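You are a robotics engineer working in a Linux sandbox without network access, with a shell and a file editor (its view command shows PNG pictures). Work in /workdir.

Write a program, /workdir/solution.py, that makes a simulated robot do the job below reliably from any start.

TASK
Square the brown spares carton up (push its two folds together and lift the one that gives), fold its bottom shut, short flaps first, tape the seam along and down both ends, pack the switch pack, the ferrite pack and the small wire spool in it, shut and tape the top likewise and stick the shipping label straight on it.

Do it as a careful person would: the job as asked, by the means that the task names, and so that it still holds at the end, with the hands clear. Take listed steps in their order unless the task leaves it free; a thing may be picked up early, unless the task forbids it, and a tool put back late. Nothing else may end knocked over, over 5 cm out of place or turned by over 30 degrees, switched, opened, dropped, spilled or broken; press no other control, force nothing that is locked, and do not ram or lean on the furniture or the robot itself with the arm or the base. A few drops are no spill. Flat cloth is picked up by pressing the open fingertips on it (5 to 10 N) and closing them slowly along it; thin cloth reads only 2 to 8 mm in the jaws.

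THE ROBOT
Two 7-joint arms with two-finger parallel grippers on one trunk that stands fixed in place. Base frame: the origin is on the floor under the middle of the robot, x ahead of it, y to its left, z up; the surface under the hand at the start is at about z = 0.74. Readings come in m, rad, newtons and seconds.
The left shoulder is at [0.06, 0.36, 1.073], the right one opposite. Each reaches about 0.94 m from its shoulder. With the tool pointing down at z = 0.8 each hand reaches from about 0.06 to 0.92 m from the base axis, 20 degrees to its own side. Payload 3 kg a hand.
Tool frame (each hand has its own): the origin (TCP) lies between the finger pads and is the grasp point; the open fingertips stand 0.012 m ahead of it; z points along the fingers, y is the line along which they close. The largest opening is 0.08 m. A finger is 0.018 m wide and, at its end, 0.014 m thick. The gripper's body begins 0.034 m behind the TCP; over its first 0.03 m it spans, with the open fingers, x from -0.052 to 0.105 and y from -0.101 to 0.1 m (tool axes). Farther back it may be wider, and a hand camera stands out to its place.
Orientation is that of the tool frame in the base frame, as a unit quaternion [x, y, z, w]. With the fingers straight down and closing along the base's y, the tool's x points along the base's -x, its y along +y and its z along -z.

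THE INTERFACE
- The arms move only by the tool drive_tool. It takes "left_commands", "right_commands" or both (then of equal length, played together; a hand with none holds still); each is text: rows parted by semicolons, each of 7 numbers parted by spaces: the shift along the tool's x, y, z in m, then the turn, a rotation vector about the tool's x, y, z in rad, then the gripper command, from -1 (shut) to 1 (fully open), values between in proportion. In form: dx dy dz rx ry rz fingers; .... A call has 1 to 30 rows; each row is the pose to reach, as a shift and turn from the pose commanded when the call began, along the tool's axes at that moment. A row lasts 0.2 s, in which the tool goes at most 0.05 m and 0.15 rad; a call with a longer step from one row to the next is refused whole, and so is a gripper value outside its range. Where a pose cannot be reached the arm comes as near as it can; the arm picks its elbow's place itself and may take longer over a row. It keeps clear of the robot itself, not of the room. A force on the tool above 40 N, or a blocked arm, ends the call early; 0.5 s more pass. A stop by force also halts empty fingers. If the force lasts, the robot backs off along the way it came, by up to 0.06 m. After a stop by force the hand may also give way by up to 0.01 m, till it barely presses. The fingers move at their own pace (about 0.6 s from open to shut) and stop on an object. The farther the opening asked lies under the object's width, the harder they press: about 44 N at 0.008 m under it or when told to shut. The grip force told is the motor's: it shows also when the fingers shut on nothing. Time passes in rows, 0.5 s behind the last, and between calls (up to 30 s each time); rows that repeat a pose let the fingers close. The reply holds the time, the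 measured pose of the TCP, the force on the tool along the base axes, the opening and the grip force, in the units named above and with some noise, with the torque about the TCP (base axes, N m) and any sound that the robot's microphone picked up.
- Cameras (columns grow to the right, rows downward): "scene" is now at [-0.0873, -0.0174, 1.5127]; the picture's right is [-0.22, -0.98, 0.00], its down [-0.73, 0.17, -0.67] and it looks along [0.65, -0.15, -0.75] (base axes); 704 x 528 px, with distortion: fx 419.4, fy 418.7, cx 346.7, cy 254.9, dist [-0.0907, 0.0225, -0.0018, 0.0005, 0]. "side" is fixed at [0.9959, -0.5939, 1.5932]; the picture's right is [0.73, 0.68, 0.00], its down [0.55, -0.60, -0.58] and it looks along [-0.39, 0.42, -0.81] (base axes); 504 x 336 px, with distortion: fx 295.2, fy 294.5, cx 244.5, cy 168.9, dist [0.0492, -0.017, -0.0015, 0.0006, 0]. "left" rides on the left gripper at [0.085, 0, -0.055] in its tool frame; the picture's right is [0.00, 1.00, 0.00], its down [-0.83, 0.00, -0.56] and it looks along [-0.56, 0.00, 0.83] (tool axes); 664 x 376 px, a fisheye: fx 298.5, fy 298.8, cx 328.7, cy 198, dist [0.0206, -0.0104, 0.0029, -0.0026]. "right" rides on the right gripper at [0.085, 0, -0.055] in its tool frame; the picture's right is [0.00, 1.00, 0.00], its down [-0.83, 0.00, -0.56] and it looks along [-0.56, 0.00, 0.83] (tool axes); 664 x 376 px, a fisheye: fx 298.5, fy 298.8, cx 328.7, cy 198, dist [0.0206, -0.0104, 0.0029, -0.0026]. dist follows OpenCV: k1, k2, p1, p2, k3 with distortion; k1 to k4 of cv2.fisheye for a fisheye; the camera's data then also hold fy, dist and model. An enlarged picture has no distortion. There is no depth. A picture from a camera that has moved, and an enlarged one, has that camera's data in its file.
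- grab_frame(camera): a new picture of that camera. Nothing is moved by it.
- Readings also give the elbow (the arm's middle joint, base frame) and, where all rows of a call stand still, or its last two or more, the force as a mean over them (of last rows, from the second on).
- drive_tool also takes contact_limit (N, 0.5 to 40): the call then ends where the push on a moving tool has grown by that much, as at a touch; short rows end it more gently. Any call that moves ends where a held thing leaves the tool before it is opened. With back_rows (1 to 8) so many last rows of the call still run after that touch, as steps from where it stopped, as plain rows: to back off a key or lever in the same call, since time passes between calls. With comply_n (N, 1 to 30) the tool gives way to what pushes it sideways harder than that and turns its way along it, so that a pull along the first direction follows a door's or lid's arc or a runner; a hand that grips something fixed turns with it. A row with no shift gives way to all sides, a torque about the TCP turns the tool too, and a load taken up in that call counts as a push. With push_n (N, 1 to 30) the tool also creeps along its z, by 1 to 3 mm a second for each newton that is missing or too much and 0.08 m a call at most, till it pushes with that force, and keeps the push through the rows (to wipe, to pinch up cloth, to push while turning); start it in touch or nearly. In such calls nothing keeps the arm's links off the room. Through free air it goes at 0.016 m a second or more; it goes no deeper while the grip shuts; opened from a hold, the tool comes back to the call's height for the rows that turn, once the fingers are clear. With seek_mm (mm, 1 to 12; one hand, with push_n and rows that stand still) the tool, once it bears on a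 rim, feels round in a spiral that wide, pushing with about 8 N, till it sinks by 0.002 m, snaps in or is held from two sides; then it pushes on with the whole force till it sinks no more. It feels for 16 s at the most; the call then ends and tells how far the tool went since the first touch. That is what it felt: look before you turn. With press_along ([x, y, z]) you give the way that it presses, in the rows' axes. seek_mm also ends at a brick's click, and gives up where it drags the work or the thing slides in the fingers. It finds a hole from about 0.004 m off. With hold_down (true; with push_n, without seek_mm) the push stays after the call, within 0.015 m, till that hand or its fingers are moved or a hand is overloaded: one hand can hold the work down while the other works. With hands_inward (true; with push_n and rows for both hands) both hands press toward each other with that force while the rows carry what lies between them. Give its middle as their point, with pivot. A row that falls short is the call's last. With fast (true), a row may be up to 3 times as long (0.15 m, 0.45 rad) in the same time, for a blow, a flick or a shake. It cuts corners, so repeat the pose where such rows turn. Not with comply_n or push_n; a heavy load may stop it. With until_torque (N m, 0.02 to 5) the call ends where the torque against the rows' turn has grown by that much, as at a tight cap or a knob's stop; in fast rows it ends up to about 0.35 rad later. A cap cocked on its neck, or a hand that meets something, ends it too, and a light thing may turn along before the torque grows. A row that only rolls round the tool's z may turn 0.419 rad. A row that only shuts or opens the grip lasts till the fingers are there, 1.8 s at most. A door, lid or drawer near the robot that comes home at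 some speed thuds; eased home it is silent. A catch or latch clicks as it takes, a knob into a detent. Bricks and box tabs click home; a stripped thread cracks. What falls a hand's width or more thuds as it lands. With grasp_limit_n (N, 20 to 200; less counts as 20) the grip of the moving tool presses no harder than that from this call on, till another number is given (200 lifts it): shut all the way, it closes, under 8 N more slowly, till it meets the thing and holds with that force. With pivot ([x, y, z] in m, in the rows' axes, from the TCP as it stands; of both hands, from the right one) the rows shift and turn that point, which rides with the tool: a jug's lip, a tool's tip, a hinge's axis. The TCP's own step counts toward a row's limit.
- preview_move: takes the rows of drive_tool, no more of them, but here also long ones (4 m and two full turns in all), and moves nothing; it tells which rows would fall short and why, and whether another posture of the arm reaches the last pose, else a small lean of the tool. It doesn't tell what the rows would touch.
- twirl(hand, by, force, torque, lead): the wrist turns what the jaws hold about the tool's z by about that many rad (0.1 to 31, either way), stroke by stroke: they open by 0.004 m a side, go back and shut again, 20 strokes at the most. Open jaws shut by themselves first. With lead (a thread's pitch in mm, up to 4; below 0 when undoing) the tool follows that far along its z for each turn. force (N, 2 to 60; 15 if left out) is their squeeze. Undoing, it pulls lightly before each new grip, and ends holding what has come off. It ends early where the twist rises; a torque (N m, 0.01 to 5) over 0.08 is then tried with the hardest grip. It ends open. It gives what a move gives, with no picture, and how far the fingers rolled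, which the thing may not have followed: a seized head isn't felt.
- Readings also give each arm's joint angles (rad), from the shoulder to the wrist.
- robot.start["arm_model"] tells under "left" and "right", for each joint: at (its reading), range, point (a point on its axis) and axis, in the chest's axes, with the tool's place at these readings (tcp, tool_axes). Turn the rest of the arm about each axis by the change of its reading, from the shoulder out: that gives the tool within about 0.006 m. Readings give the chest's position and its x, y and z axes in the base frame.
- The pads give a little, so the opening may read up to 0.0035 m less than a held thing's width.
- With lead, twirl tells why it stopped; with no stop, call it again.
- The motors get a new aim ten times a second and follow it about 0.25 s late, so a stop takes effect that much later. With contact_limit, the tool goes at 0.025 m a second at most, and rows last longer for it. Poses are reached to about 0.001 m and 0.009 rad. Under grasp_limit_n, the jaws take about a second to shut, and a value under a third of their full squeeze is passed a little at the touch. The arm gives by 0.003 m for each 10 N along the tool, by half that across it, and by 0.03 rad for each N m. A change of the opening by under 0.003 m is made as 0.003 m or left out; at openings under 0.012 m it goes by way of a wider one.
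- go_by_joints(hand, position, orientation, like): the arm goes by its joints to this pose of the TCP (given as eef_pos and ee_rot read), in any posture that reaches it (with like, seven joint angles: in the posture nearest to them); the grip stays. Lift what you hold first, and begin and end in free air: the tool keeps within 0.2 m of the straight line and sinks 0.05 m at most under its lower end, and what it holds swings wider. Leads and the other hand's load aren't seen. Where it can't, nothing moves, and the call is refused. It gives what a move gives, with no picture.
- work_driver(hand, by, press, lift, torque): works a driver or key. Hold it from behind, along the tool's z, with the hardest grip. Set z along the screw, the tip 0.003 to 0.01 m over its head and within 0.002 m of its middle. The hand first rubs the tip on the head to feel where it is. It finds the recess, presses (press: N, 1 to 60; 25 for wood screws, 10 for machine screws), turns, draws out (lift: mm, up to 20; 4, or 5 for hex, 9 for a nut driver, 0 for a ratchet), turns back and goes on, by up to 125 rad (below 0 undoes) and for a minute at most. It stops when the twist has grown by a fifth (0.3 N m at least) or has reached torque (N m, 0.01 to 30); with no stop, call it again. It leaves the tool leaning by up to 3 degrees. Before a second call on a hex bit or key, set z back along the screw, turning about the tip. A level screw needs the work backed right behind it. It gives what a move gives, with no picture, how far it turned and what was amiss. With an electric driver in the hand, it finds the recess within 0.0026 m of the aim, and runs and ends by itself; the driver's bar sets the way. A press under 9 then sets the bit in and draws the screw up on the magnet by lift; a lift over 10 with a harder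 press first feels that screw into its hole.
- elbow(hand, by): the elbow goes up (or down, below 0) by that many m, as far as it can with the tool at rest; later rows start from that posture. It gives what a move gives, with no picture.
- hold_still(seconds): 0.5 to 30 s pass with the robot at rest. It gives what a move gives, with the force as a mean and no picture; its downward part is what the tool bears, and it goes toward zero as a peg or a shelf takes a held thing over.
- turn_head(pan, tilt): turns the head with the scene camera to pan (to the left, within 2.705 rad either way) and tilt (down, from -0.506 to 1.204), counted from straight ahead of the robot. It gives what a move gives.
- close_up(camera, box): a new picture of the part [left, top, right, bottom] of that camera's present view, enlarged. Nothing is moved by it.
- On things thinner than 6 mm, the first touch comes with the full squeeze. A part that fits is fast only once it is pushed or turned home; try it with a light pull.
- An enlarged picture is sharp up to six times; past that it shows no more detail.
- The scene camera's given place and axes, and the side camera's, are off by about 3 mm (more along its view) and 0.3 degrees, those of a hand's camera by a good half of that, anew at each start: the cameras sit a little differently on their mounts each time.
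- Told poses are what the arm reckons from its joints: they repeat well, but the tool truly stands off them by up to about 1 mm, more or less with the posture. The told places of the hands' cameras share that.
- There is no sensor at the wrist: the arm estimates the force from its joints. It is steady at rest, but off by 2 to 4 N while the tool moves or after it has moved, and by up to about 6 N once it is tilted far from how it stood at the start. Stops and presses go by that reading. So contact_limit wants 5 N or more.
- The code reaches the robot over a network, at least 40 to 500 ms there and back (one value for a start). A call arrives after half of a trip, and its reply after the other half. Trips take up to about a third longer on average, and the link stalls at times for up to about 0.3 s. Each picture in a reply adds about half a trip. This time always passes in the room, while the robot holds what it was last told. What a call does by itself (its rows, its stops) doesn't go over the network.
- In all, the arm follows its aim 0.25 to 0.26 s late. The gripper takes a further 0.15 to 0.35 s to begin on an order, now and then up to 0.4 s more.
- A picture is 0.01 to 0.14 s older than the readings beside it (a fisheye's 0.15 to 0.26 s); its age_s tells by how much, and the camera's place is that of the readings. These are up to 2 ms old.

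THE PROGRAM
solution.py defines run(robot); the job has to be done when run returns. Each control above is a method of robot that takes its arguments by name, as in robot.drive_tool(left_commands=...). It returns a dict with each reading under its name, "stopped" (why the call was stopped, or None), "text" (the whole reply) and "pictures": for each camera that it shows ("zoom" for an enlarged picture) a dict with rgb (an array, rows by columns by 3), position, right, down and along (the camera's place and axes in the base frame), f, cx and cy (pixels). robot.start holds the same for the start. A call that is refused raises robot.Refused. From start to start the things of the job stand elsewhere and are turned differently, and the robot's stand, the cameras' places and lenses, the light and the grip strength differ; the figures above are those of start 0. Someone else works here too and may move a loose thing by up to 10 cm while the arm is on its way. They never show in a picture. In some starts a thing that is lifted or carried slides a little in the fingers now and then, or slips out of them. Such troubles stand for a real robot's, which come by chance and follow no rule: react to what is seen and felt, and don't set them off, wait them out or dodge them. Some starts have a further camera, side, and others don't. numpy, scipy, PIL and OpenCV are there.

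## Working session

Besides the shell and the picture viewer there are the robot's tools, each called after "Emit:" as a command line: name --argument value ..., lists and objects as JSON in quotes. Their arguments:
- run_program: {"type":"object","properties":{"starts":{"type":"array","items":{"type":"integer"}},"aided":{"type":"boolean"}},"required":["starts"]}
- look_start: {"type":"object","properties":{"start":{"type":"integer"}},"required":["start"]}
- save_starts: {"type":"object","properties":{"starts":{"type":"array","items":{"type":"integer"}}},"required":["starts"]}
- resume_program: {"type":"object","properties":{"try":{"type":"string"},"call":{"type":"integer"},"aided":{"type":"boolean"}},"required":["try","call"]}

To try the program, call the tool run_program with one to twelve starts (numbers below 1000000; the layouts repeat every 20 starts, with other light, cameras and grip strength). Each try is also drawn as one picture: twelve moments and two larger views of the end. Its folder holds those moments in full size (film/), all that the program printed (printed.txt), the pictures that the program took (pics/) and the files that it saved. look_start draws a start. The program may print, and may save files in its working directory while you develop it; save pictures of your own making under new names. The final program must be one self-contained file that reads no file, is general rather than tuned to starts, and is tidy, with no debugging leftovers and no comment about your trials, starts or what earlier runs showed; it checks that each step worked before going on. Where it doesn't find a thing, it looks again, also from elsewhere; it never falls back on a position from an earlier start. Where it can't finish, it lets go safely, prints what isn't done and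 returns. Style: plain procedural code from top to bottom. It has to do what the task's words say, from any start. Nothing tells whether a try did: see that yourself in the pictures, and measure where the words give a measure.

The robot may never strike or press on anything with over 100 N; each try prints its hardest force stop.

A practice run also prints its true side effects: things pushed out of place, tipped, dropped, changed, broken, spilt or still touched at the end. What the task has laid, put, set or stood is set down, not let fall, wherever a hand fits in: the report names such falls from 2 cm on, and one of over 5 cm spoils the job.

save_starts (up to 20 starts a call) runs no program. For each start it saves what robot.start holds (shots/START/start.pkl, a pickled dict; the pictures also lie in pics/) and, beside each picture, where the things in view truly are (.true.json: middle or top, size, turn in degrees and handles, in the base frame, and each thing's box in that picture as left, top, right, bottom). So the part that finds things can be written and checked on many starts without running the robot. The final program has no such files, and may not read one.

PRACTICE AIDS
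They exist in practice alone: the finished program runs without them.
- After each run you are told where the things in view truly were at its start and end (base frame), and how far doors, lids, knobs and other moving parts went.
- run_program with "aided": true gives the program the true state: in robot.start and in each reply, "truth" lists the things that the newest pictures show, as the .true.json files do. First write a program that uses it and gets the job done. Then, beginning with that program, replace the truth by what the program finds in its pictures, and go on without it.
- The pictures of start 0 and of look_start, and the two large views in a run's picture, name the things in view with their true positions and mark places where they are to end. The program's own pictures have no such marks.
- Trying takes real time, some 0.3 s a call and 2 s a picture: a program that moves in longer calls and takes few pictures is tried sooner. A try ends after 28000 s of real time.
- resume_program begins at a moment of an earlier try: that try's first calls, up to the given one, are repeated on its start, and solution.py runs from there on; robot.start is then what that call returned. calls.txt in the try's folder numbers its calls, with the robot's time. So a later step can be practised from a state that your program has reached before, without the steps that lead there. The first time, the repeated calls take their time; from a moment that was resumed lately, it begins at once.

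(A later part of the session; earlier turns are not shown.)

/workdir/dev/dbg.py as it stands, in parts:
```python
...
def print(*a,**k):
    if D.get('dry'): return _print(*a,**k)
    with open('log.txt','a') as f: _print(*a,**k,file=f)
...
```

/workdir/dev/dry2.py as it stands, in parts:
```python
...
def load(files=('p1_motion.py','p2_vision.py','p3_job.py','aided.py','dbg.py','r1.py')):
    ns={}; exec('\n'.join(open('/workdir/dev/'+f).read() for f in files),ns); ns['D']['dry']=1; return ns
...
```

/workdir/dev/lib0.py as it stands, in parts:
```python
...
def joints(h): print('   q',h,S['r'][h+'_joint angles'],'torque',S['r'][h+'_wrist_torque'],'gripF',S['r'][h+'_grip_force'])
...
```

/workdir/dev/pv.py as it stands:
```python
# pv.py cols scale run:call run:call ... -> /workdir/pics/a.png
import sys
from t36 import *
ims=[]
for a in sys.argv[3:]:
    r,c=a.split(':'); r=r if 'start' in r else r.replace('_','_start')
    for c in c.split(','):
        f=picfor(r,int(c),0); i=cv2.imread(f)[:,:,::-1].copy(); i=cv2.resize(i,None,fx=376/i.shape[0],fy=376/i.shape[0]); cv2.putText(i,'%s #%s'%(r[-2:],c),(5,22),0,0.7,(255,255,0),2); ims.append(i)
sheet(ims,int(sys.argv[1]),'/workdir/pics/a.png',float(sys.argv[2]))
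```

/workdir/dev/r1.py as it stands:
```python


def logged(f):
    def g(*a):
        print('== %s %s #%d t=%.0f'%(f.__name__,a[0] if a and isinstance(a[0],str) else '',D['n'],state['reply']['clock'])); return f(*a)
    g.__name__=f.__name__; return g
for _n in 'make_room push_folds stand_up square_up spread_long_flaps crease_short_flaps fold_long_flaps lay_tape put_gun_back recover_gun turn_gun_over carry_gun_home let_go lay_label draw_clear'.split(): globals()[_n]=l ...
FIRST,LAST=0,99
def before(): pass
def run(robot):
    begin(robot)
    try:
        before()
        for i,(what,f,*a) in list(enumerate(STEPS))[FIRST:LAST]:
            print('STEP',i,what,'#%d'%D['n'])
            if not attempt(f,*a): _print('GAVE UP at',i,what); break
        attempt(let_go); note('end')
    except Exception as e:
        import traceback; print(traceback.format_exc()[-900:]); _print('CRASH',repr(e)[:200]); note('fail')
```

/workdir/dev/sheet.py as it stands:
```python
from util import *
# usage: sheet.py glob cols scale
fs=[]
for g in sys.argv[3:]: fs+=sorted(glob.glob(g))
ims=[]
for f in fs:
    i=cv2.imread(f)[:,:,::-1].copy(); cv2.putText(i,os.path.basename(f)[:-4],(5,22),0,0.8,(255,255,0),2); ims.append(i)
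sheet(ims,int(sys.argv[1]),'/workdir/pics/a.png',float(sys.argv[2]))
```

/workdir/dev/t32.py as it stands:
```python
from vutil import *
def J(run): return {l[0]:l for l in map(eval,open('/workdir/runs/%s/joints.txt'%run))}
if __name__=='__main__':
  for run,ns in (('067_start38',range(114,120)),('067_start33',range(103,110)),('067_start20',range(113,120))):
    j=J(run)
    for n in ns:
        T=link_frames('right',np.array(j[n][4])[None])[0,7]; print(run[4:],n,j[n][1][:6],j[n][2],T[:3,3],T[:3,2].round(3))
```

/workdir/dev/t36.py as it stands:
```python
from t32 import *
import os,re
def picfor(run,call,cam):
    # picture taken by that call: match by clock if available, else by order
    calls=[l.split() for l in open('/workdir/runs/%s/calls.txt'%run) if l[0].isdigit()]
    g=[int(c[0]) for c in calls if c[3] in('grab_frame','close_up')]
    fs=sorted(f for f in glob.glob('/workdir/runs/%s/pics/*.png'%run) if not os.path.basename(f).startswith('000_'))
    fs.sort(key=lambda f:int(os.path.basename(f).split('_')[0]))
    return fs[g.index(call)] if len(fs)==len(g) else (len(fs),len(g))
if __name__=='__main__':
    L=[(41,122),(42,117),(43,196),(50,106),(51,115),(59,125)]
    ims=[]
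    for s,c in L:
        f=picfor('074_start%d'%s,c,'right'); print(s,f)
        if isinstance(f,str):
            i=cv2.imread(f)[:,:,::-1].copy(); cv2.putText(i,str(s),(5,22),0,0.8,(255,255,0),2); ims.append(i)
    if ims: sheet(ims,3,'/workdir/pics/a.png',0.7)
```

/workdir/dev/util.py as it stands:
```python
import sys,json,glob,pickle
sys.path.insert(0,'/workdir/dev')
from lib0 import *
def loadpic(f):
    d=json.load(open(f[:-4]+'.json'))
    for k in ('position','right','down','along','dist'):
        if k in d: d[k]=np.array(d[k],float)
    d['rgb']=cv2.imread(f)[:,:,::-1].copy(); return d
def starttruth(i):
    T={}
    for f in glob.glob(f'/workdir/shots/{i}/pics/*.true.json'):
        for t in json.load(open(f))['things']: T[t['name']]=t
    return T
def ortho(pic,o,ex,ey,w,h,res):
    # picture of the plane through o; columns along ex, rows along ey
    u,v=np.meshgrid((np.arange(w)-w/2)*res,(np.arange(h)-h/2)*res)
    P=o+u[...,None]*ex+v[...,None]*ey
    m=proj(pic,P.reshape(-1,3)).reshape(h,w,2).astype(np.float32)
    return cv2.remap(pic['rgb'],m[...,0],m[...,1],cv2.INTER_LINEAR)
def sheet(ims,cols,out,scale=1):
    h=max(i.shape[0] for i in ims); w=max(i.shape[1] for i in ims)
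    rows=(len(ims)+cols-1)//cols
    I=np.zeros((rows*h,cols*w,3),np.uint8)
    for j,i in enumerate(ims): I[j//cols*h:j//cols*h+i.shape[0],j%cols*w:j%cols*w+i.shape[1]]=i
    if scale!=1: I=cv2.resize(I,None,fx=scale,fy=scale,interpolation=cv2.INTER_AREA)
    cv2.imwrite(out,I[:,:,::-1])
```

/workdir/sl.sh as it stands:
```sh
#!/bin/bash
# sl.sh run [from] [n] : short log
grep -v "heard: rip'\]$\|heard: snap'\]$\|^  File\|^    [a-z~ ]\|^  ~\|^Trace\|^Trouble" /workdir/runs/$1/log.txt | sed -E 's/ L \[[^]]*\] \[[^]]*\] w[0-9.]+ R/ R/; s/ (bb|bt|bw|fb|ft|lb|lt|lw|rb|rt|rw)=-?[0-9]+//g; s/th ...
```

View /workdir/pics/a.png

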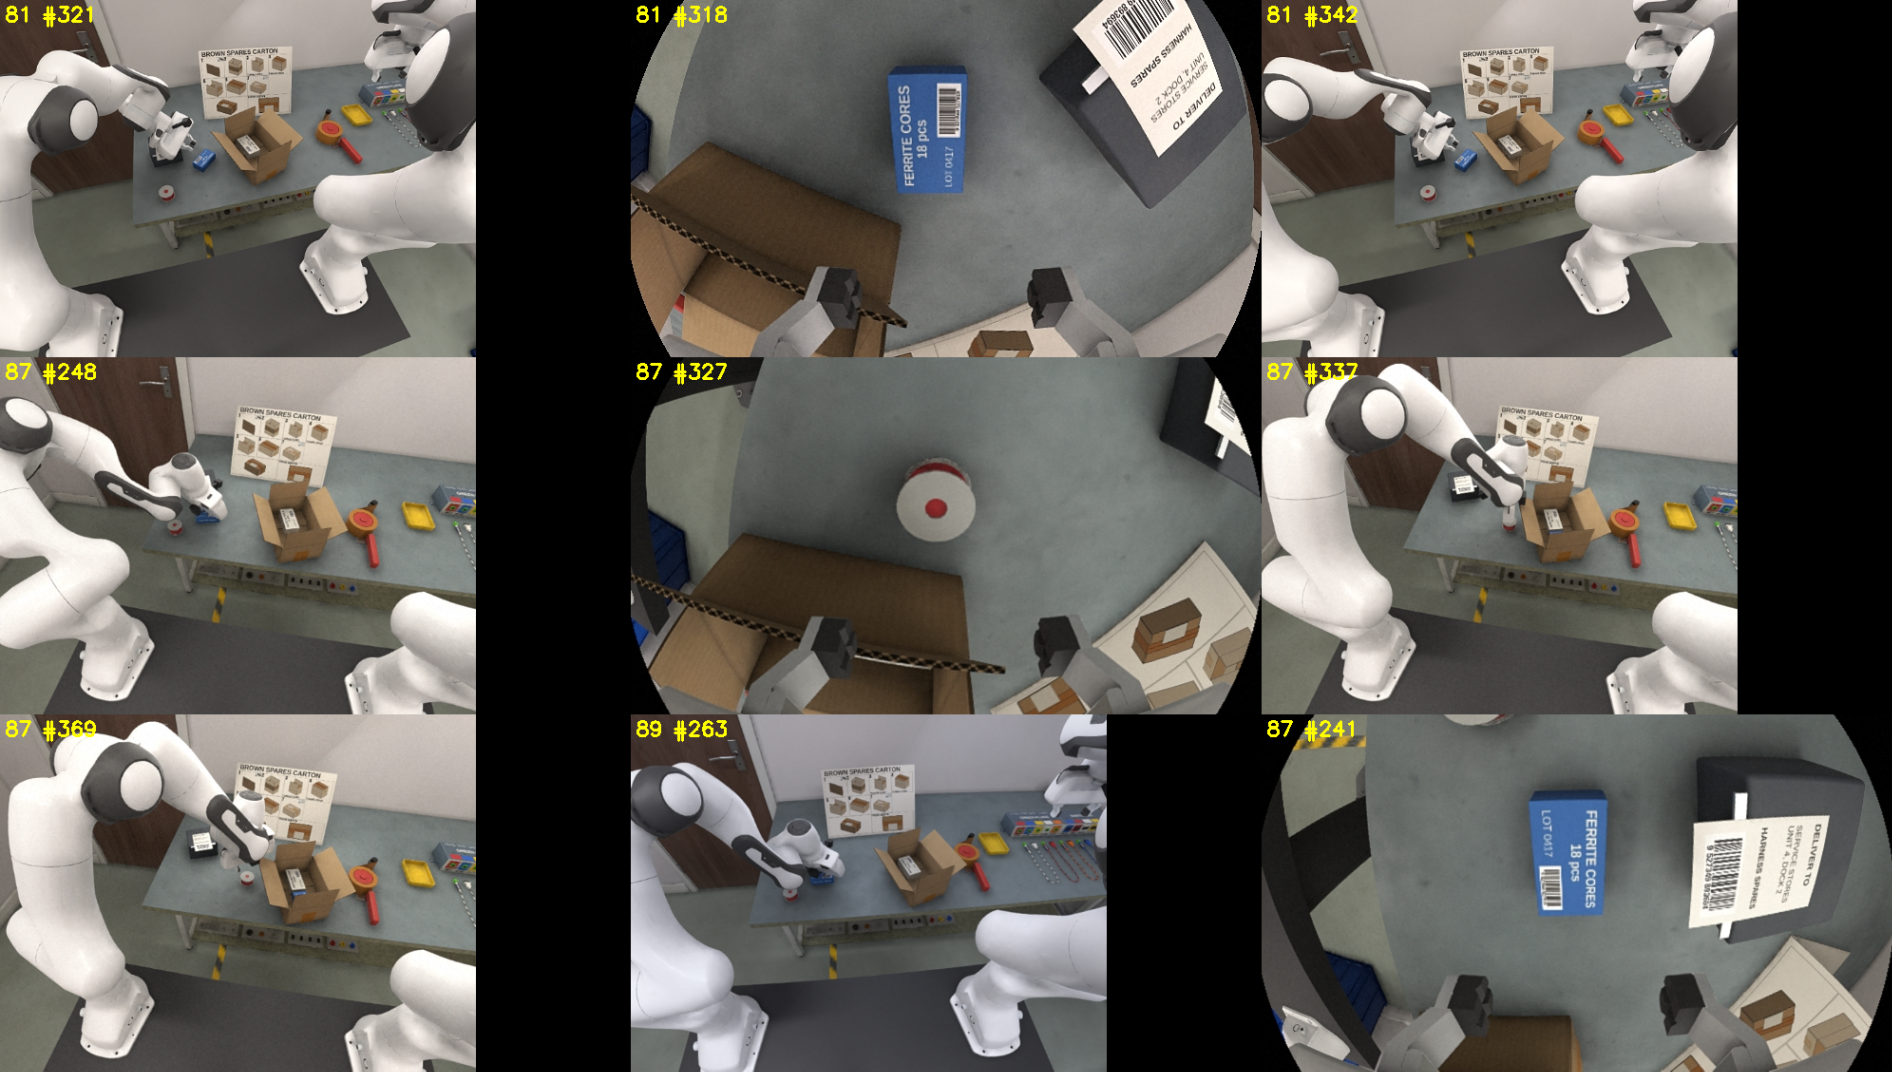

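```bash
cd /workdir/dev; cat > t42.py <<'E'
import sys,pickle,numpy as np
from dry2 import load
ns=load(); np.set_printoptions(precision=3,suppress=True,linewidth=170)
def show(run,calls,h='left'):
    J={}
    for l in open('/workdir/runs/%s/joints.txt'%run):
        n,name,t,a,b=eval(l); J[n]=(name,t,a if h=='left' else b)
    f=open('/workdir/runs/%s/states2.pkl'%run,'rb'); st={}
    try:
        while 1: n,v=pickle.load(f); st[n]=v
    except EOFError: pass
    for c in calls:
        s,room,box,l=pickle.loads(st[c]); T=ns['link_frames'](h,np.array(J[c][2])[None])[0,7]; A=box['axes']
        print(c,J[c][0],J[c][1],'tcp',T[:3,3],'local',(T[:3,3]-box['foot'])@A,'z',T[:3,2]@A,'x',T[:3,0]@A,'aim',s['aim'][h][0])
    print({k:v for k,v in room.items() if k in('shipping label','ferrite pack','small wire spool')},box['foot'],ns['bearing'](A[:,0]))
if __name__=='__main__':
    show(sys.argv[1].replace('_','_start'),range(int(sys.argv[2]),int(sys.argv[3])+1),*sys.argv[4:])
E
python3 t42.py 085_87 328 334;python3 t42.py 085_87 356 365; python3 t42.py 085_81 319 320; python3 t42.py 085_87 244 247;  python3 t42.py 085_89 259 262; python3 -c "
import json;[print(t) for t in json.load(open('/workdir/shots/1/000_scene.true.json' if 0 else __import__('glob').glob('/workdir/shots/1/**/*scene.true.json',recursive=True)[0])) if 'label' in str(t)]" | cut -c1-400
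```

```text
328 drive_tool 674.9 tcp [0.533 0.126 0.845] local [0.065 0.221 0.105] z [-0.003 -0.819 -0.573] x [-0.001 -0.573  0.819] aim [0.535 0.126 0.846]
329 drive_tool 677.0 tcp [0.55  0.072 0.798] local [0.066 0.164 0.058] z [-0.001 -0.819 -0.573] x [ 0.001 -0.573  0.819] aim [0.551 0.071 0.799]
330 drive_tool 680.3 tcp [0.552 0.07  0.787] local [0.067 0.162 0.047] z [-0.001 -0.82  -0.573] x [-0.002 -0.573  0.82 ] aim [0.551 0.071 0.787]
331 drive_tool 683.4 tcp [0.551 0.131 0.77 ] local [0.083 0.221 0.03 ] z [-0.001 -0.82  -0.572] x [-0.002 -0.572  0.82 ] aim [0.55  0.131 0.769]
332 drive_tool 685.2 tcp [0.536 0.178 0.864] local [0.082 0.27  0.124] z [-0.002 -0.819 -0.574] x [-0.003 -0.574  0.819] aim [0.536 0.178 0.863]
333 drive_tool 691.2 tcp [0.553 0.126 0.89 ] local [0.084 0.216 0.15 ] z [-0.001  0.002 -1.   ] x [-0.234  0.972  0.002] aim [0.552 0.126 0.89 ]
334 grab_frame 691.2 tcp [0.553 0.126 0.89 ] local [0.084 0.216 0.15 ] z [-0.001  0.002 -1.   ] x [-0.234  0.972  0.002] aim [0.552 0.126 0.89 ]
{'shipping label': array([ 0.678,  0.272, 21.195]), 'ferrite pack': array([  0.514,   0.224, 102.473]), 'small wire spool': array([  0.552,   0.066, -27.034])} [ 0.534 -0.104  0.74 ] 16.432821909499836
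356 drive_tool 730.7 tcp [0.482 0.23  1.101] local [0.038 0.343 0.361] z [ 0.    -0.003 -1.   ] x [ 0.495  0.869 -0.002] aim [0.482 0.231 1.101]
357 go_by_joints 735.8 tcp [0.45  0.3   1.171] local [0.025 0.419 0.431] z [-0.    -0.82  -0.572] x [ 0.003 -0.572  0.82 ] aim [0.45 0.3  1.17]
358 drive_tool 738.7 tcp [0.538 0.126 0.846] local [0.066 0.228 0.106] z [-0.005 -0.817 -0.576] x [ 0.001 -0.576  0.817] aim [0.538 0.127 0.846]
359 drive_tool 740.7 tcp [0.552 0.07  0.8  ] local [0.065 0.17  0.06 ] z [-0.005 -0.818 -0.576] x [ 0.002 -0.576  0.818] aim [0.553 0.072 0.799]
360 drive_tool 744.0 tcp [0.552 0.071 0.787] local [0.066 0.171 0.047] z [-0.003 -0.819 -0.574] x [-0.003 -0.574  0.819] aim [0.552 0.071 0.787]
361 drive_tool 746.9 tcp [0.577 0.116 0.78 ] local [0.101 0.208 0.04 ] z [-0.004 -0.819 -0.574] x [-0.    -0.574  0.819] aim [0.577 0.115 0.781]
362 drive_tool 748.8 tcp [0.564 0.163 0.874] local [0.101 0.257 0.134] z [-0.003 -0.818 -0.575] x [-0.001 -0.575  0.818] aim [0.565 0.163 0.875]
363 drive_tool 751.2 tcp [0.484 0.258 1.101] local [0.048 0.369 0.361] z [-0.002 -0.819 -0.574] x [-0.002 -0.574  0.819] aim [0.484 0.259 1.102]
364 go_by_joints 756.0 tcp [0.45 0.3  1.17] local [0.025 0.418 0.43 ] z [ 0.002 -0.001 -1.   ] x [0.496 0.868 0.   ] aim [0.45 0.3  1.17]
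365 drive_tool 759.0 tcp [0.579 0.109 0.89 ] local [0.101 0.201 0.15 ] z [-0.003 -0.002 -1.   ] x [ 0.497  0.868 -0.003] aim [0.579 0.11  0.89 ]
{'shipping label': array([ 0.678,  0.272, 21.195]), 'ferrite pack': array([  0.514,   0.224, 102.473]), 'small wire spool': array([ 0.579,  0.11 , 14.982])} [ 0.532 -0.111  0.74 ] 14.787097673253141
319 drive_tool 645.5 tcp [ 0.583 -0.001  0.847] local [0.133 0.23  0.107] z [-0.582 -0.579 -0.572] x [-0.404 -0.404  0.821] aim [ 0.583 -0.     0.846]
320 drive_tool 646.8 tcp [ 0.574 -0.016  0.831] local [0.12  0.217 0.091] z [-0.58  -0.576 -0.576] x [-0.407 -0.407  0.818] aim [ 0.575 -0.016  0.832]
{'shipping label': array([0.598, 0.09 , 3.582]), 'ferrite pack': array([  0.554,  -0.056, 134.068])} [ 0.523 -0.259  0.74 ] 16.982642052188453
244 drive_tool 510.4 tcp [0.554 0.235 0.873] local [0.116 0.319 0.133] z [ 0.182 -0.182 -0.966] x [ 0.687 -0.679  0.258] aim [0.554 0.234 0.873]
245 drive_tool 512.5 tcp [0.57  0.226 0.799] local [0.128 0.307 0.059] z [ 0.183 -0.182 -0.966] x [ 0.686 -0.681  0.258] aim [0.57  0.226 0.799]
246 drive_tool 515.6 tcp [0.57  0.226 0.786] local [0.129 0.306 0.046] z [ 0.184 -0.181 -0.966] x [ 0.684 -0.683  0.258] aim [0.57  0.226 0.786]
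247 drive_tool 516.9 tcp [0.569 0.226 0.787] local [0.128 0.307 0.047] z [ 0.184 -0.181 -0.966] x [ 0.684 -0.682  0.259] aim [0.569 0.226 0.786]
{'shipping label': array([ 0.678,  0.272, 21.195]), 'ferrite pack': array([  0.568,   0.227, 103.116])} [ 0.534 -0.104  0.74 ] 16.445651071117577
259 drive_tool 491.8 tcp [0.561 0.124 0.872] local [0.134 0.358 0.132] z [ 0.182 -0.185 -0.966] x [ 0.684 -0.682  0.26 ] aim [0.562 0.125 0.873]
260 drive_tool 493.5 tcp [0.578 0.116 0.799] local [0.148 0.345 0.059] z [ 0.183 -0.185 -0.966] x [ 0.683 -0.682  0.26 ] aim [0.578 0.116 0.799]
261 drive_tool 496.6 tcp [0.578 0.115 0.786] local [0.148 0.344 0.046] z [ 0.182 -0.184 -0.966] x [ 0.684 -0.682  0.259] aim [0.579 0.116 0.786]
262 drive_tool 497.8 tcp [0.578 0.109 0.786] local [0.145 0.338 0.046] z [ 0.182 -0.183 -0.966] x [ 0.685 -0.681  0.258] aim [0.578 0.109 0.786]
{'shipping label': array([0.668, 0.166, 4.553]), 'ferrite pack': array([ 0.576,  0.117, 92.429])} [ 0.538 -0.257  0.74 ] 17.08121820255734
```

```bash
cd /workdir; ./sl.sh 085_start93 1 400 250 | sed -n '/STEP 8/,$p' | head -20; grep "label" runs/085_start93/log.txt | grep "^#" | cut -c1-220 | head -5;  grep "label" runs/085_start82/log.txt | grep "^#" | cut -c1-220 | head -5; cd dev; python3 sheet.py 4 1.0 '../runs/085_start93/pics/*zoom.png' '../runs/085_start82/pics/*zoom.png' '../runs/085_start96/pics/*zoom.png'
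```

```text
STEP 8 sticking the label on #362
== lay_label #362 t=771
 plan? lay_label 0.07 
 see#364 shipping label/0 l q0.95 (0.739 0.253) 6 ERR -1.7 1.4 -0.2 
#368 label pinched t=785 R [ 0.688 -0.1655 0.96 ] [ 1.4 -0.4 2.5] w0.0000 ([0.604, -0.176, 0.787], -170.0, 90)
#373 label over carton t=792 R [ 0.688 -0.1655 0.9601] [ 0.5 -0.8 2.4] w0.0000 ([0.604, -0.176, 0.787], -170.0, 90)
#381 label held t=807 R [ 0.6186 -0.0793 0.8648] [ 3.8 -3.6 8.3] w0.0000 ([0.603, -0.174, 0.787], -170.0, 90)
#386 label freed t=813 R [ 0.6177 -0.0785 0.8651] [ 2.4 -2.4 7.7] w0.0000 ([0.602, -0.174, 0.787], -169.0, 90)
 see#392 standing/0 lrs q0.82 (0.585 -0.098) 10 93 90 90 88 88 ERR -1.9 1.2 0.4 0.2 0.1 0.0 -2.3 -2.3 
 see#394 stuck label/0 lr q0.30 (0.622 -0.032) 11 ERR 95.7 -49.3 0.8 [s0:0.25]
 stick_label:1516
#395 TROUBLE the label does not show on the carton t=822 R [ 0.6059 -0.22 1.0215] [ 1.3 -1.3 0.1] w0.0799 ([0.603, -0.174, 0.787], -170.0, 90)
== let_go #395 t=822
 see#408 standing/0 lrs q0.81 (0.585 -0.098) 10 93 90 90 88 88 ERR -1.8 1.2 0.5 0.1 0.1 0.0 -2.7 -2.2 
 see#410 stuck label/0 lr q0.30 (0.614 -0.034) 11 ERR 91.0 -54.8 -0.3 [s0:0.26]
== lay_label #410 t=848
 plan? lay_label 0.14 
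 see#414 shipping label/0 l q0.23 (0.760 0.270) 6 ERR 75.9 20.9 -2.3 [s0:0.20]
 see_near:669 < lay_label:1475 < stick_label:1514
#415 TROUBLE the shipping label is not where it was t=862 R [ 0.6877 -0.1594 0.9598] [ 1. -1. 2.9] w0.0000 ([0.603, -0.174, 0.787], -170.0, 90)
#368 label pinched t=785 L [0.699  0.2485 0.8341] [4.7 1.9 8.3] w0.0004 R [ 0.688  -0.1655  0.96  ] [ 1.4 -0.4  2.5] w0.0000 ([0.604, -0.176, 0.787], -170.0, 90) bb=90 bt=90 bw=92 fb=90 ft=90 lb=90 lt=90 lw=88 rt=90
#373 label over carton t=792 L [ 0.5754 -0.0667  0.9534] [-1.5  1.8  1.3] w0.0004 R [ 0.688  -0.1655  0.9601] [ 0.5 -0.8  2.4] w0.0000 ([0.604, -0.176, 0.787], -170.0, 90) bb=90 bt=90 bw=92 fb=90 ft=90 lb=90 lt=90 lw=88
#381 label held t=807 L [ 0.5454 -0.0719  0.8672] [-1.   1.1  1.9] w0.0004 R [ 0.6186 -0.0793  0.8648] [ 3.8 -3.6  8.3] w0.0000 ([0.603, -0.174, 0.787], -170.0, 90) bb=90 bt=90 bw=92 ft=90 lt=90 lw=88 rt=90 rw=88
#386 label freed t=813 L [ 0.508  -0.0779  0.8728] [-0.4  0.1  1.8] w0.0204 R [ 0.6177 -0.0785  0.8651] [ 2.4 -2.4  7.7] w0.0000 ([0.602, -0.174, 0.787], -169.0, 90) bb=90 bt=90 bw=92 ft=90 lt=90 lw=88 rt=90 rw=88
#395 TROUBLE the label does not show on the carton t=822 L [0.566  0.0156 1.0211] [-1.5  0.7 -0.4] w0.0795 R [ 0.6059 -0.22    1.0215] [ 1.3 -1.3  0.1] w0.0799 ([0.603, -0.174, 0.787], -170.0, 90) bb=90 bt=90 bw=92 ft=90
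#358 label pinched t=715 L [0.7484 0.1813 0.8345] [ 2.  -0.7  7.4] w0.0003 R [ 0.7181 -0.2275  0.9601] [-2.1 -0.6  3.5] w0.0000 ([0.63, -0.236, 0.787], -174.0, 90) bb=90 bt=90 bw=92 fb=90 ft=90 lb=90 lt=90 lw=88 rt=90
#363 label over carton t=722 L [ 0.6105 -0.1238  0.9532] [-0.6  1.   1.2] w0.0003 R [ 0.7181 -0.2276  0.9601] [-1.8 -1.3  4.2] w0.0000 ([0.63, -0.236, 0.787], -174.0, 90) bb=90 bt=90 bw=92 fb=90 ft=90 lb=90 lt=90 lw=88
#371 label held t=736 L [ 0.5795 -0.127   0.8669] [-2.5  0.5  1.1] w0.0003 R [ 0.6537 -0.1389  0.8636] [ 0.1 -2.5  8.2] w0.0000 ([0.63, -0.235, 0.787], -173.0, 90) bb=90 bt=90 bw=92 ft=90 lt=90 lw=88 rt=90 rw=88
#376 label freed t=741 L [ 0.5419 -0.1311  0.8725] [ 0.4 -0.9  0.7] w0.0202 R [ 0.6522 -0.1377  0.8647] [-0.4 -2.4  7.2] w0.0000 ([0.63, -0.235, 0.787], -173.0, 90) bb=90 bt=90 bw=92 ft=90 lt=90 lw=88 rw=88
```

View /workdir/pics/a.png

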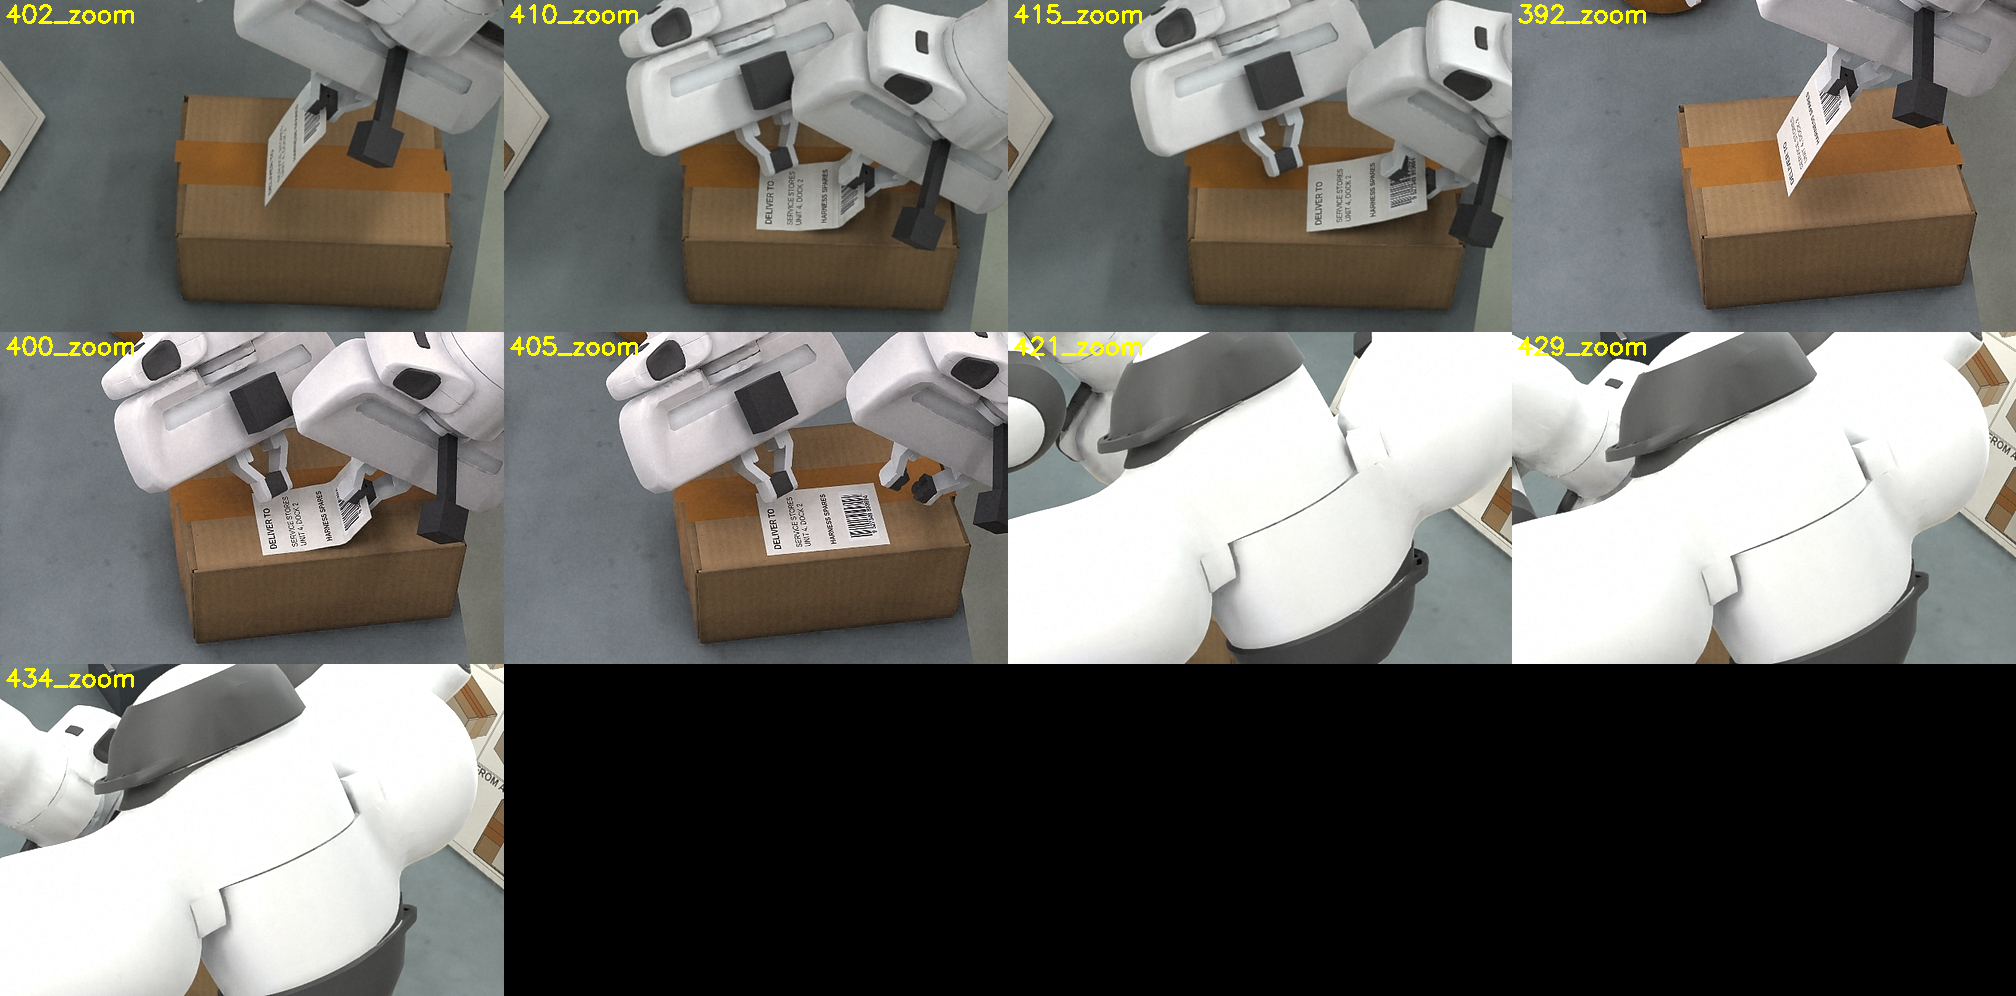

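```bash
cd /workdir; ./sl.sh 085_start88 1 400 250 | sed -n '/== lay_tape/,$p' | grep -v " roll -" | head -52;  grep "joint\|reach" runs/085_start88/log.txt | head -12 | cut -c1-260
```

```text
== lay_tape #116 t=241
 plan take_gun 2.41 {'r': array([-0.59, -0.61, 0.33, 2.38, 0.25, 1.28, -0.67])}
 see#120 tape gun/0 r q0.90 (0.513 -0.406) 18 0 ERR 0.2 -0.1 0.6 0.0 [t1:0.45 t2:0.25]
 see#122 tape gun/0 r q0.85 (0.514 -0.406) 18 0 ERR 1.1 0.0 0.7 0.0 [t1:0.40 t2:0.26]
 #128 handle 13.5 -0.0078 grip 20
#130 gun upright t=271 R [ 0.6427 -0.0481 1.1198] [ 3.7 -2.2 -3.5] w0.0220 GUN ([0.658, -0.045, 1.088], 132.0, 98, [[0.652, -0.063, 1.181]])
 #142 pressed 0.0124 [ 5.1 -2.1 5. ]
 >>#143 ['heard: rip, rip']
 >>#147 ['heard: rip, rip, rip, rip']
#149 along 0.0023 t=311 R [ 0.3385 -0.1822 1.0767] [ 4.3 -1.2 9.1] w0.0238 ([0.507, -0.199, 0.861], 24.0, 90)
 >>#150 ["right hand out of reach, approached as far as the arm can: row 16 (row 16: the arm would meet the robot's body; short by 0.007 m and 0.017 rad)", 'heard: rip, rip']
 >>#151 ["right hand out of reach, approached as far as the arm can: row 1 (row 1: the arm would meet the robot's body; short by 0.003 m and 0.0 rad)"]
 roll_on_wall:1240 < lay_tape:1283 < shut:1310
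#152 TROUBLE a move ended early (out of reach) t=316 R [ 0.2513 -0.2182 1.0442] [ 3.2 0.3 -3.1] w0.0224 ([0.507, -0.199, 0.861], 24.0, 90)
== let_go #152 t=316
== put_gun_back #153 t=318
 >>#154 ["right hand out of reach, approached as far as the arm can: row 1 (row 1: the arm would meet the robot's body; short by 0.004 m and 0.0 rad)"]
 >>#155 ['heard: rip, snap']
 see#161 tape gun/0 r q0.69 (0.521 -0.419) 5 0 ERR 1.2 -0.4 0.3 0.0 [t1:0.41 t2:0.20]
 put_gun_back:1145 < let_go:1544
#162 TROUBLE the tape gun does not lie as it lay t=336 R [ 0.4574 -0.4505 0.8805] [-0.6 -0.3 -0.7] w0.0443 GUN ([0.484, -0.431, 0.769], 5.0, 0, [[0.392, -0.456, 0.769]])
== let_go #162 t=336
 see#175 standing/0 lrs q0.90 (0.499 -0.120) 29 88 86 88 89 87 ERR -1.1 0.8 -0.3 0.4 -3.9 -1.8 -0.8 -2.8 [s0:0.90 s0:0.83]
== recover_gun #175 t=358
 see#180 tape gun/0 s q0.83 (0.519 -0.417) 5 0 ERR -1.5 2.0 -0.2 0.0 [t3:0.55 t1:0.43]
== carry_gun_home #180 t=369
 plan? carry_gun_home 0.08 
 see#182 tape gun/0 r q0.93 (0.521 -0.420) 5 0 ERR 0.7 -1.0 0.1 0.0 [t1:0.47 t2:0.28]
 see#184 tape gun/0 r q0.88 (0.521 -0.420) 5 0 ERR 1.2 -0.7 0.2 0.0 [t1:0.39 t2:0.24]
 >>#189 ['heard: thud', 'stopped in row 12 (right hand): the held thing left the tool; ']
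 carry_gun_home:1167 < recover_gun:1228 < shut:1300
#190 TROUBLE a move ended early (stopped in row 12 (right hand): the held thing left the tool; ) t=392 R [ 0.4559 -0.4511 1.0424] [-1.1 -0.6 -1.4] w0.0000 ([0.534, -0.19, 0.861], 29.0, 90)
== let_go #190 t=392
 see#203 standing/0 lrs q0.94 (0.499 -0.121) 29 88 87 87 87 87 ERR -1.2 0.6 -0.2 0.5 -2.8 -2.6 -3.1 -3.3 [s0:0.93 s0:0.86]
== recover_gun #203 t=412
 see#208 tape gun/1 s q0.71 (0.550 -0.543) 69 5 ERR -2.8 3.7 -2.9 4.6 [t0:0.25 t2:0.31]
 see#210 tape gun/1 s q0.75 (0.550 -0.538) 70 4 ERR -2.8 8.8 -2.0 3.8 [t0:0.25 t2:0.29]
== turn_gun_over #210 t=430
 plan? turn_gun_over 0.64 
 plan? turn_gun_over 2.24 
 plan take_gun 0.64 {'r': array([ 0.87, -0.79, -0.76, 2.3 , -0.52, 1.49, -0.89])}
 see#214 tape gun/1 r q0.67 (0.555 -0.549) 71 2 ERR 1.9 -2.3 -1.1 2.0 [t2:0.54 t3:0.50]
 see#216 tape gun/1 r q0.72 (0.557 -0.550) 70 -1 ERR 3.7 -3.3 -1.7 -0.9 [t3:0.65 t2:0.64]
#222 gun hangs t=461 R [ 0.4676 -0.6893 1.1058] [-0.4 -0.2 -4.8] w0.0220 GUN ([0.497, -0.659, 0.97], 70.0, 106, [[0.472, -0.678, 1.06]])
#224 gun swung t=467 R [ 0.6747 -0.3816 1.0889] [ 0.8 2.7 -4.3] w0.0220 GUN ([0.71, -0.352, 0.949], 18.0, 74, [[0.69, -0.376, 1.039]])
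#227 gun laid t=476 R [ 0.3595 -0.482 0.7718] [-1.1 -0.1 4.2] w0.0220 GUN ([0.497, -0.42, 0.771], 18.0, 2, [[0.413, -0.465, 0.767]])
 >>#230 ['right hand out of reach, approached as far as the arm can: row 2 (row 2: joint 3, 6 at its end (1 is at the shoulder); short by 0.024 m and 0.0 rad)']
 rise:377 < clear_away:396 < recover_gun:1221 < shut:1300
#231 TROUBLE a move ended early (out of reach) t=482 R [ 0.3401 -0.4878 0.9427] [ 0. 0.8 -0.9] w0.0679 ([0.534, -0.19, 0.861], 29.0, 90)
== let_go #231 t=482
 >>#234 ['right hand out of reach, approached as far as the arm can: row 1 (row 1: joint 3, 6 at its end (1 is at the shoulder); short by 0.006 m and 0.0 rad)']
 >>#239 ['right hand out of reach, approached as far as the arm can: row 1 (row 1: joint 3, 6 at its end (1 is at the shoulder); short by 0.019 m and 0.0 rad)']
   >>#150 ["right hand out of reach, approached as far as the arm can: row 16 (row 16: the arm would meet the robot's body; short by 0.007 m and 0.017 rad)", 'heard: rip, rip']
   >>#151 ["right hand out of reach, approached as far as the arm can: row 1 (row 1: the arm would meet the robot's body; short by 0.003 m and 0.0 rad)"]
#152 TROUBLE a move ended early (out of reach) t=316 L [ 0.4197 -0.0845  0.9231] [-0.1 -2.1 18.8] w0.0800 R [ 0.2513 -0.2182  1.0442] [ 3.2  0.3 -3.1] w0.0224 ([0.507, -0.199, 0.861], 24.0, 90) bb=90 bt=5 bw=92 fb=90 lb=90 lt=-1 lw=88 rb=90 rw=88
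Trouble: a move ended early (out of reach).
   >>#154 ["right hand out of reach, approached as far as the arm can: row 1 (row 1: the arm would meet the robot's body; short by 0.004 m and 0.0 rad)"]
   >>#230 ['right hand out of reach, approached as far as the arm can: row 2 (row 2: joint 3, 6 at its end (1 is at the shoulder); short by 0.024 m and 0.0 rad)']
#231 TROUBLE a move ended early (out of reach) t=482 L [0.4011 0.599  1.1499] [-1.  -1.3 -1.3] w0.0800 R [ 0.3401 -0.4878  0.9427] [ 0.   0.8 -0.9] w0.0679 ([0.534, -0.19, 0.861], 29.0, 90) bb=90 fb=90 ft=1 lb=90 lt=-1 lw=87
Trouble: a move ended early (out of reach).
   >>#234 ['right hand out of reach, approached as far as the arm can: row 1 (row 1: joint 3, 6 at its end (1 is at the shoulder); short by 0.006 m and 0.0 rad)']
   >>#239 ['right hand out of reach, approached as far as the arm can: row 1 (row 1: joint 3, 6 at its end (1 is at the shoulder); short by 0.019 m and 0.0 rad)']
#240 TROUBLE a move ended early (out of reach) t=495 L [0.3999 0.6    1.1501] [ 0.1 -0.9 -0.7] w0.0800 R [ 0.3389 -0.4872  0.9452] [ 0.9  1.  -1.2] w0.0799 ([0.534, -0.19, 0.861], 29.0, 90) bb=90 fb=90 ft=1 lb=90 lt=-1 lw=87
Trouble: a move ended early (out of reach).
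```

```bash
cd /workdir
grep "see#17\|see#16" runs/085_start83/log.txt | cut -c1-150; sed -n 165,179p runs/085_start83/calls.txt | tr '\n' ';'; cd dev; python3 pv.py 3 0.95 085_83:170,176,177  085_87:174,180,181 || true
```

```text
  see#17 lying/0 lrs q0.87 (0.507 -0.209) 5 3 ERR -0.5 -1.4 -0.3 0.7 [l0:0.35]
  see#164 tape gun/0 r q0.94 (0.523 -0.593) -15 0 ERR 0.6 2.1 0.4 0.0 [t1:0.45 t3:0.36]
  see#172 standing/0 lrs q0.72 (0.503 -0.268) 23 87 90 90 91 90 ERR -1.8 -0.1 0.0 -0.5 0.0 0.0 1.0 0.3 
  see#178 standing/0 lrs q0.83 (0.505 -0.270) 23 88 90 90 89 89 ERR -0.0 -1.7 -0.2 0.3 -0.0 -0.0 -0.8 -0.7 
165 371.4 s drive_tool;166 374.6 s drive_tool;167 377.1 s drive_tool;168 383.2 s go_by_joints;169 385.5 s drive_tool;170 385.8 s grab_frame;171 386.3 s grab_frame;172 386.8 s grab_frame;173 389.2 s drive_tool;174 397.8 s go_by_joints;175 400.4 s drive_tool;176 400.8 s grab_frame;177 401.2 s grab_frame;178 401.8 s grab_frame;179 402.4 s grab_frame;Traceback (most recent call last):
  File "/workdir/dev/pv.py", line 8, in <module>
    f=picfor(r,int(c),0); i=cv2.imread(f)[:,:,::-1].copy(); i=cv2.resize(i,None,fx=376/i.shape[0],fy=376/i.shape[0]); cv2.putText(i,'%s #%s'%(r[-2:],c),(5,22),0,0.7,(255,255,0),2); ims.append(i)
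  File "/workdir/dev/t36.py", line 9, in picfor
    return fs[g.index(call)] if len(fs)==len(g) else (len(fs),len(g))
              ~~~~~~~^^^^^^
ValueError: 174 is not in list
```

```bash
cd /workdir/dev; python3 pv.py 3 0.95 085_83:171,177,178,170,176,172; cat t36.py; grep -n "def tape_is_whole" -A16 old/* | head -40; ls old
```

```text
from t32 import *
import os,re
def picfor(run,call,cam):
    # picture taken by that call: match by clock if available, else by order
    calls=[l.split() for l in open('/workdir/runs/%s/calls.txt'%run) if l[0].isdigit()]
    g=[int(c[0]) for c in calls if c[3] in('grab_frame','close_up')]
    fs=sorted(f for f in glob.glob('/workdir/runs/%s/pics/*.png'%run) if not os.path.basename(f).startswith('000_'))
    fs.sort(key=lambda f:int(os.path.basename(f).split('_')[0]))
    return fs[g.index(call)] if len(fs)==len(g) else (len(fs),len(g))
if __name__=='__main__':
    L=[(41,122),(42,117),(43,196),(50,106),(51,115),(59,125)]
    ims=[]
    for s,c in L:
        f=picfor('074_start%d'%s,c,'right'); print(s,f)
        if isinstance(f,str):
            i=cv2.imread(f)[:,:,::-1].copy(); cv2.putText(i,str(s),(5,22),0,0.8,(255,255,0),2); ims.append(i)
    if ims: sheet(ims,3,'/workdir/pics/a.png',0.7)
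old/p2_vision.py:310:def tape_is_whole():
old/p2_vision.py-311-    """Looks in from both ends at the seam and the end walls; all along, the tape shows redder than the card beside it."""
old/p2_vision.py-312-    def views(end):
old/p2_vision.py-313-        return {hand: [placed((vec(0.13 * end * SIDE[hand], 0.03 * SIDE[hand], box['rim'] + 0.07), lean(end * SIDE[hand] * X, 10)))]
old/p2_vision.py-314-                for hand in HANDS}
old/p2_vision.py-315-
old/p2_vision.py-316-    end, = easiest(views, [(-1,), (1,)])
old/p2_vision.py-317-    bring(views(end), dict.fromkeys(HANDS, 1))
old/p2_vision.py-318-    see_standing((), (3, 2, 2, 4, 4), flaps=[90] * 4)
old/p2_vision.py-319-    across = np.outer([-0.04, -0.012, 0.012, 0.04], box['axes'][:, 1] + box['axes'][:, 0] / np.tan(np.radians(box['shear'])))
old/p2_vision.py-320-    path = [(u, SKIN) for u in np.arange(-0.1, 0.11, 0.02)] + [(HALF_LENGTH + SKIN, -down) for down in (0.012, 0.028, 0.047)]
old/p2_vision.py-321-    tints = np.array([tint_at(picture, ORANGE, np.array([on_box(end * SIDE[hand] * u, 0, box['rim'] + z) + across for u, z in path]))
old/p2_vision.py-322-                      for hand, picture in zip(HANDS, state['pictures'])]) @ vec(-0.5, 0.5, 0.5, -0.5)
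old/p2_vision.py-323-    note('tape %s' % ' / '.join(' '.join('%.0f' % (100 * v) for v in row) for row in tints), False)
old/p2_vision.py-324-    return not (np.r_[np.fmax(abs(tints[0, :11]), abs(tints[1, 10::-1])), tints[:, 11:13].ravel()] < 0.03).any()
old/p2_vision.py-325-
old/p2_vision.py-326-
aided.py
dbg.py
p1_motion.py
p2_vision.py
p3_job.py
v067
v074grep: old/v067: Is a directory
grep: old/v074: Is a directory
```

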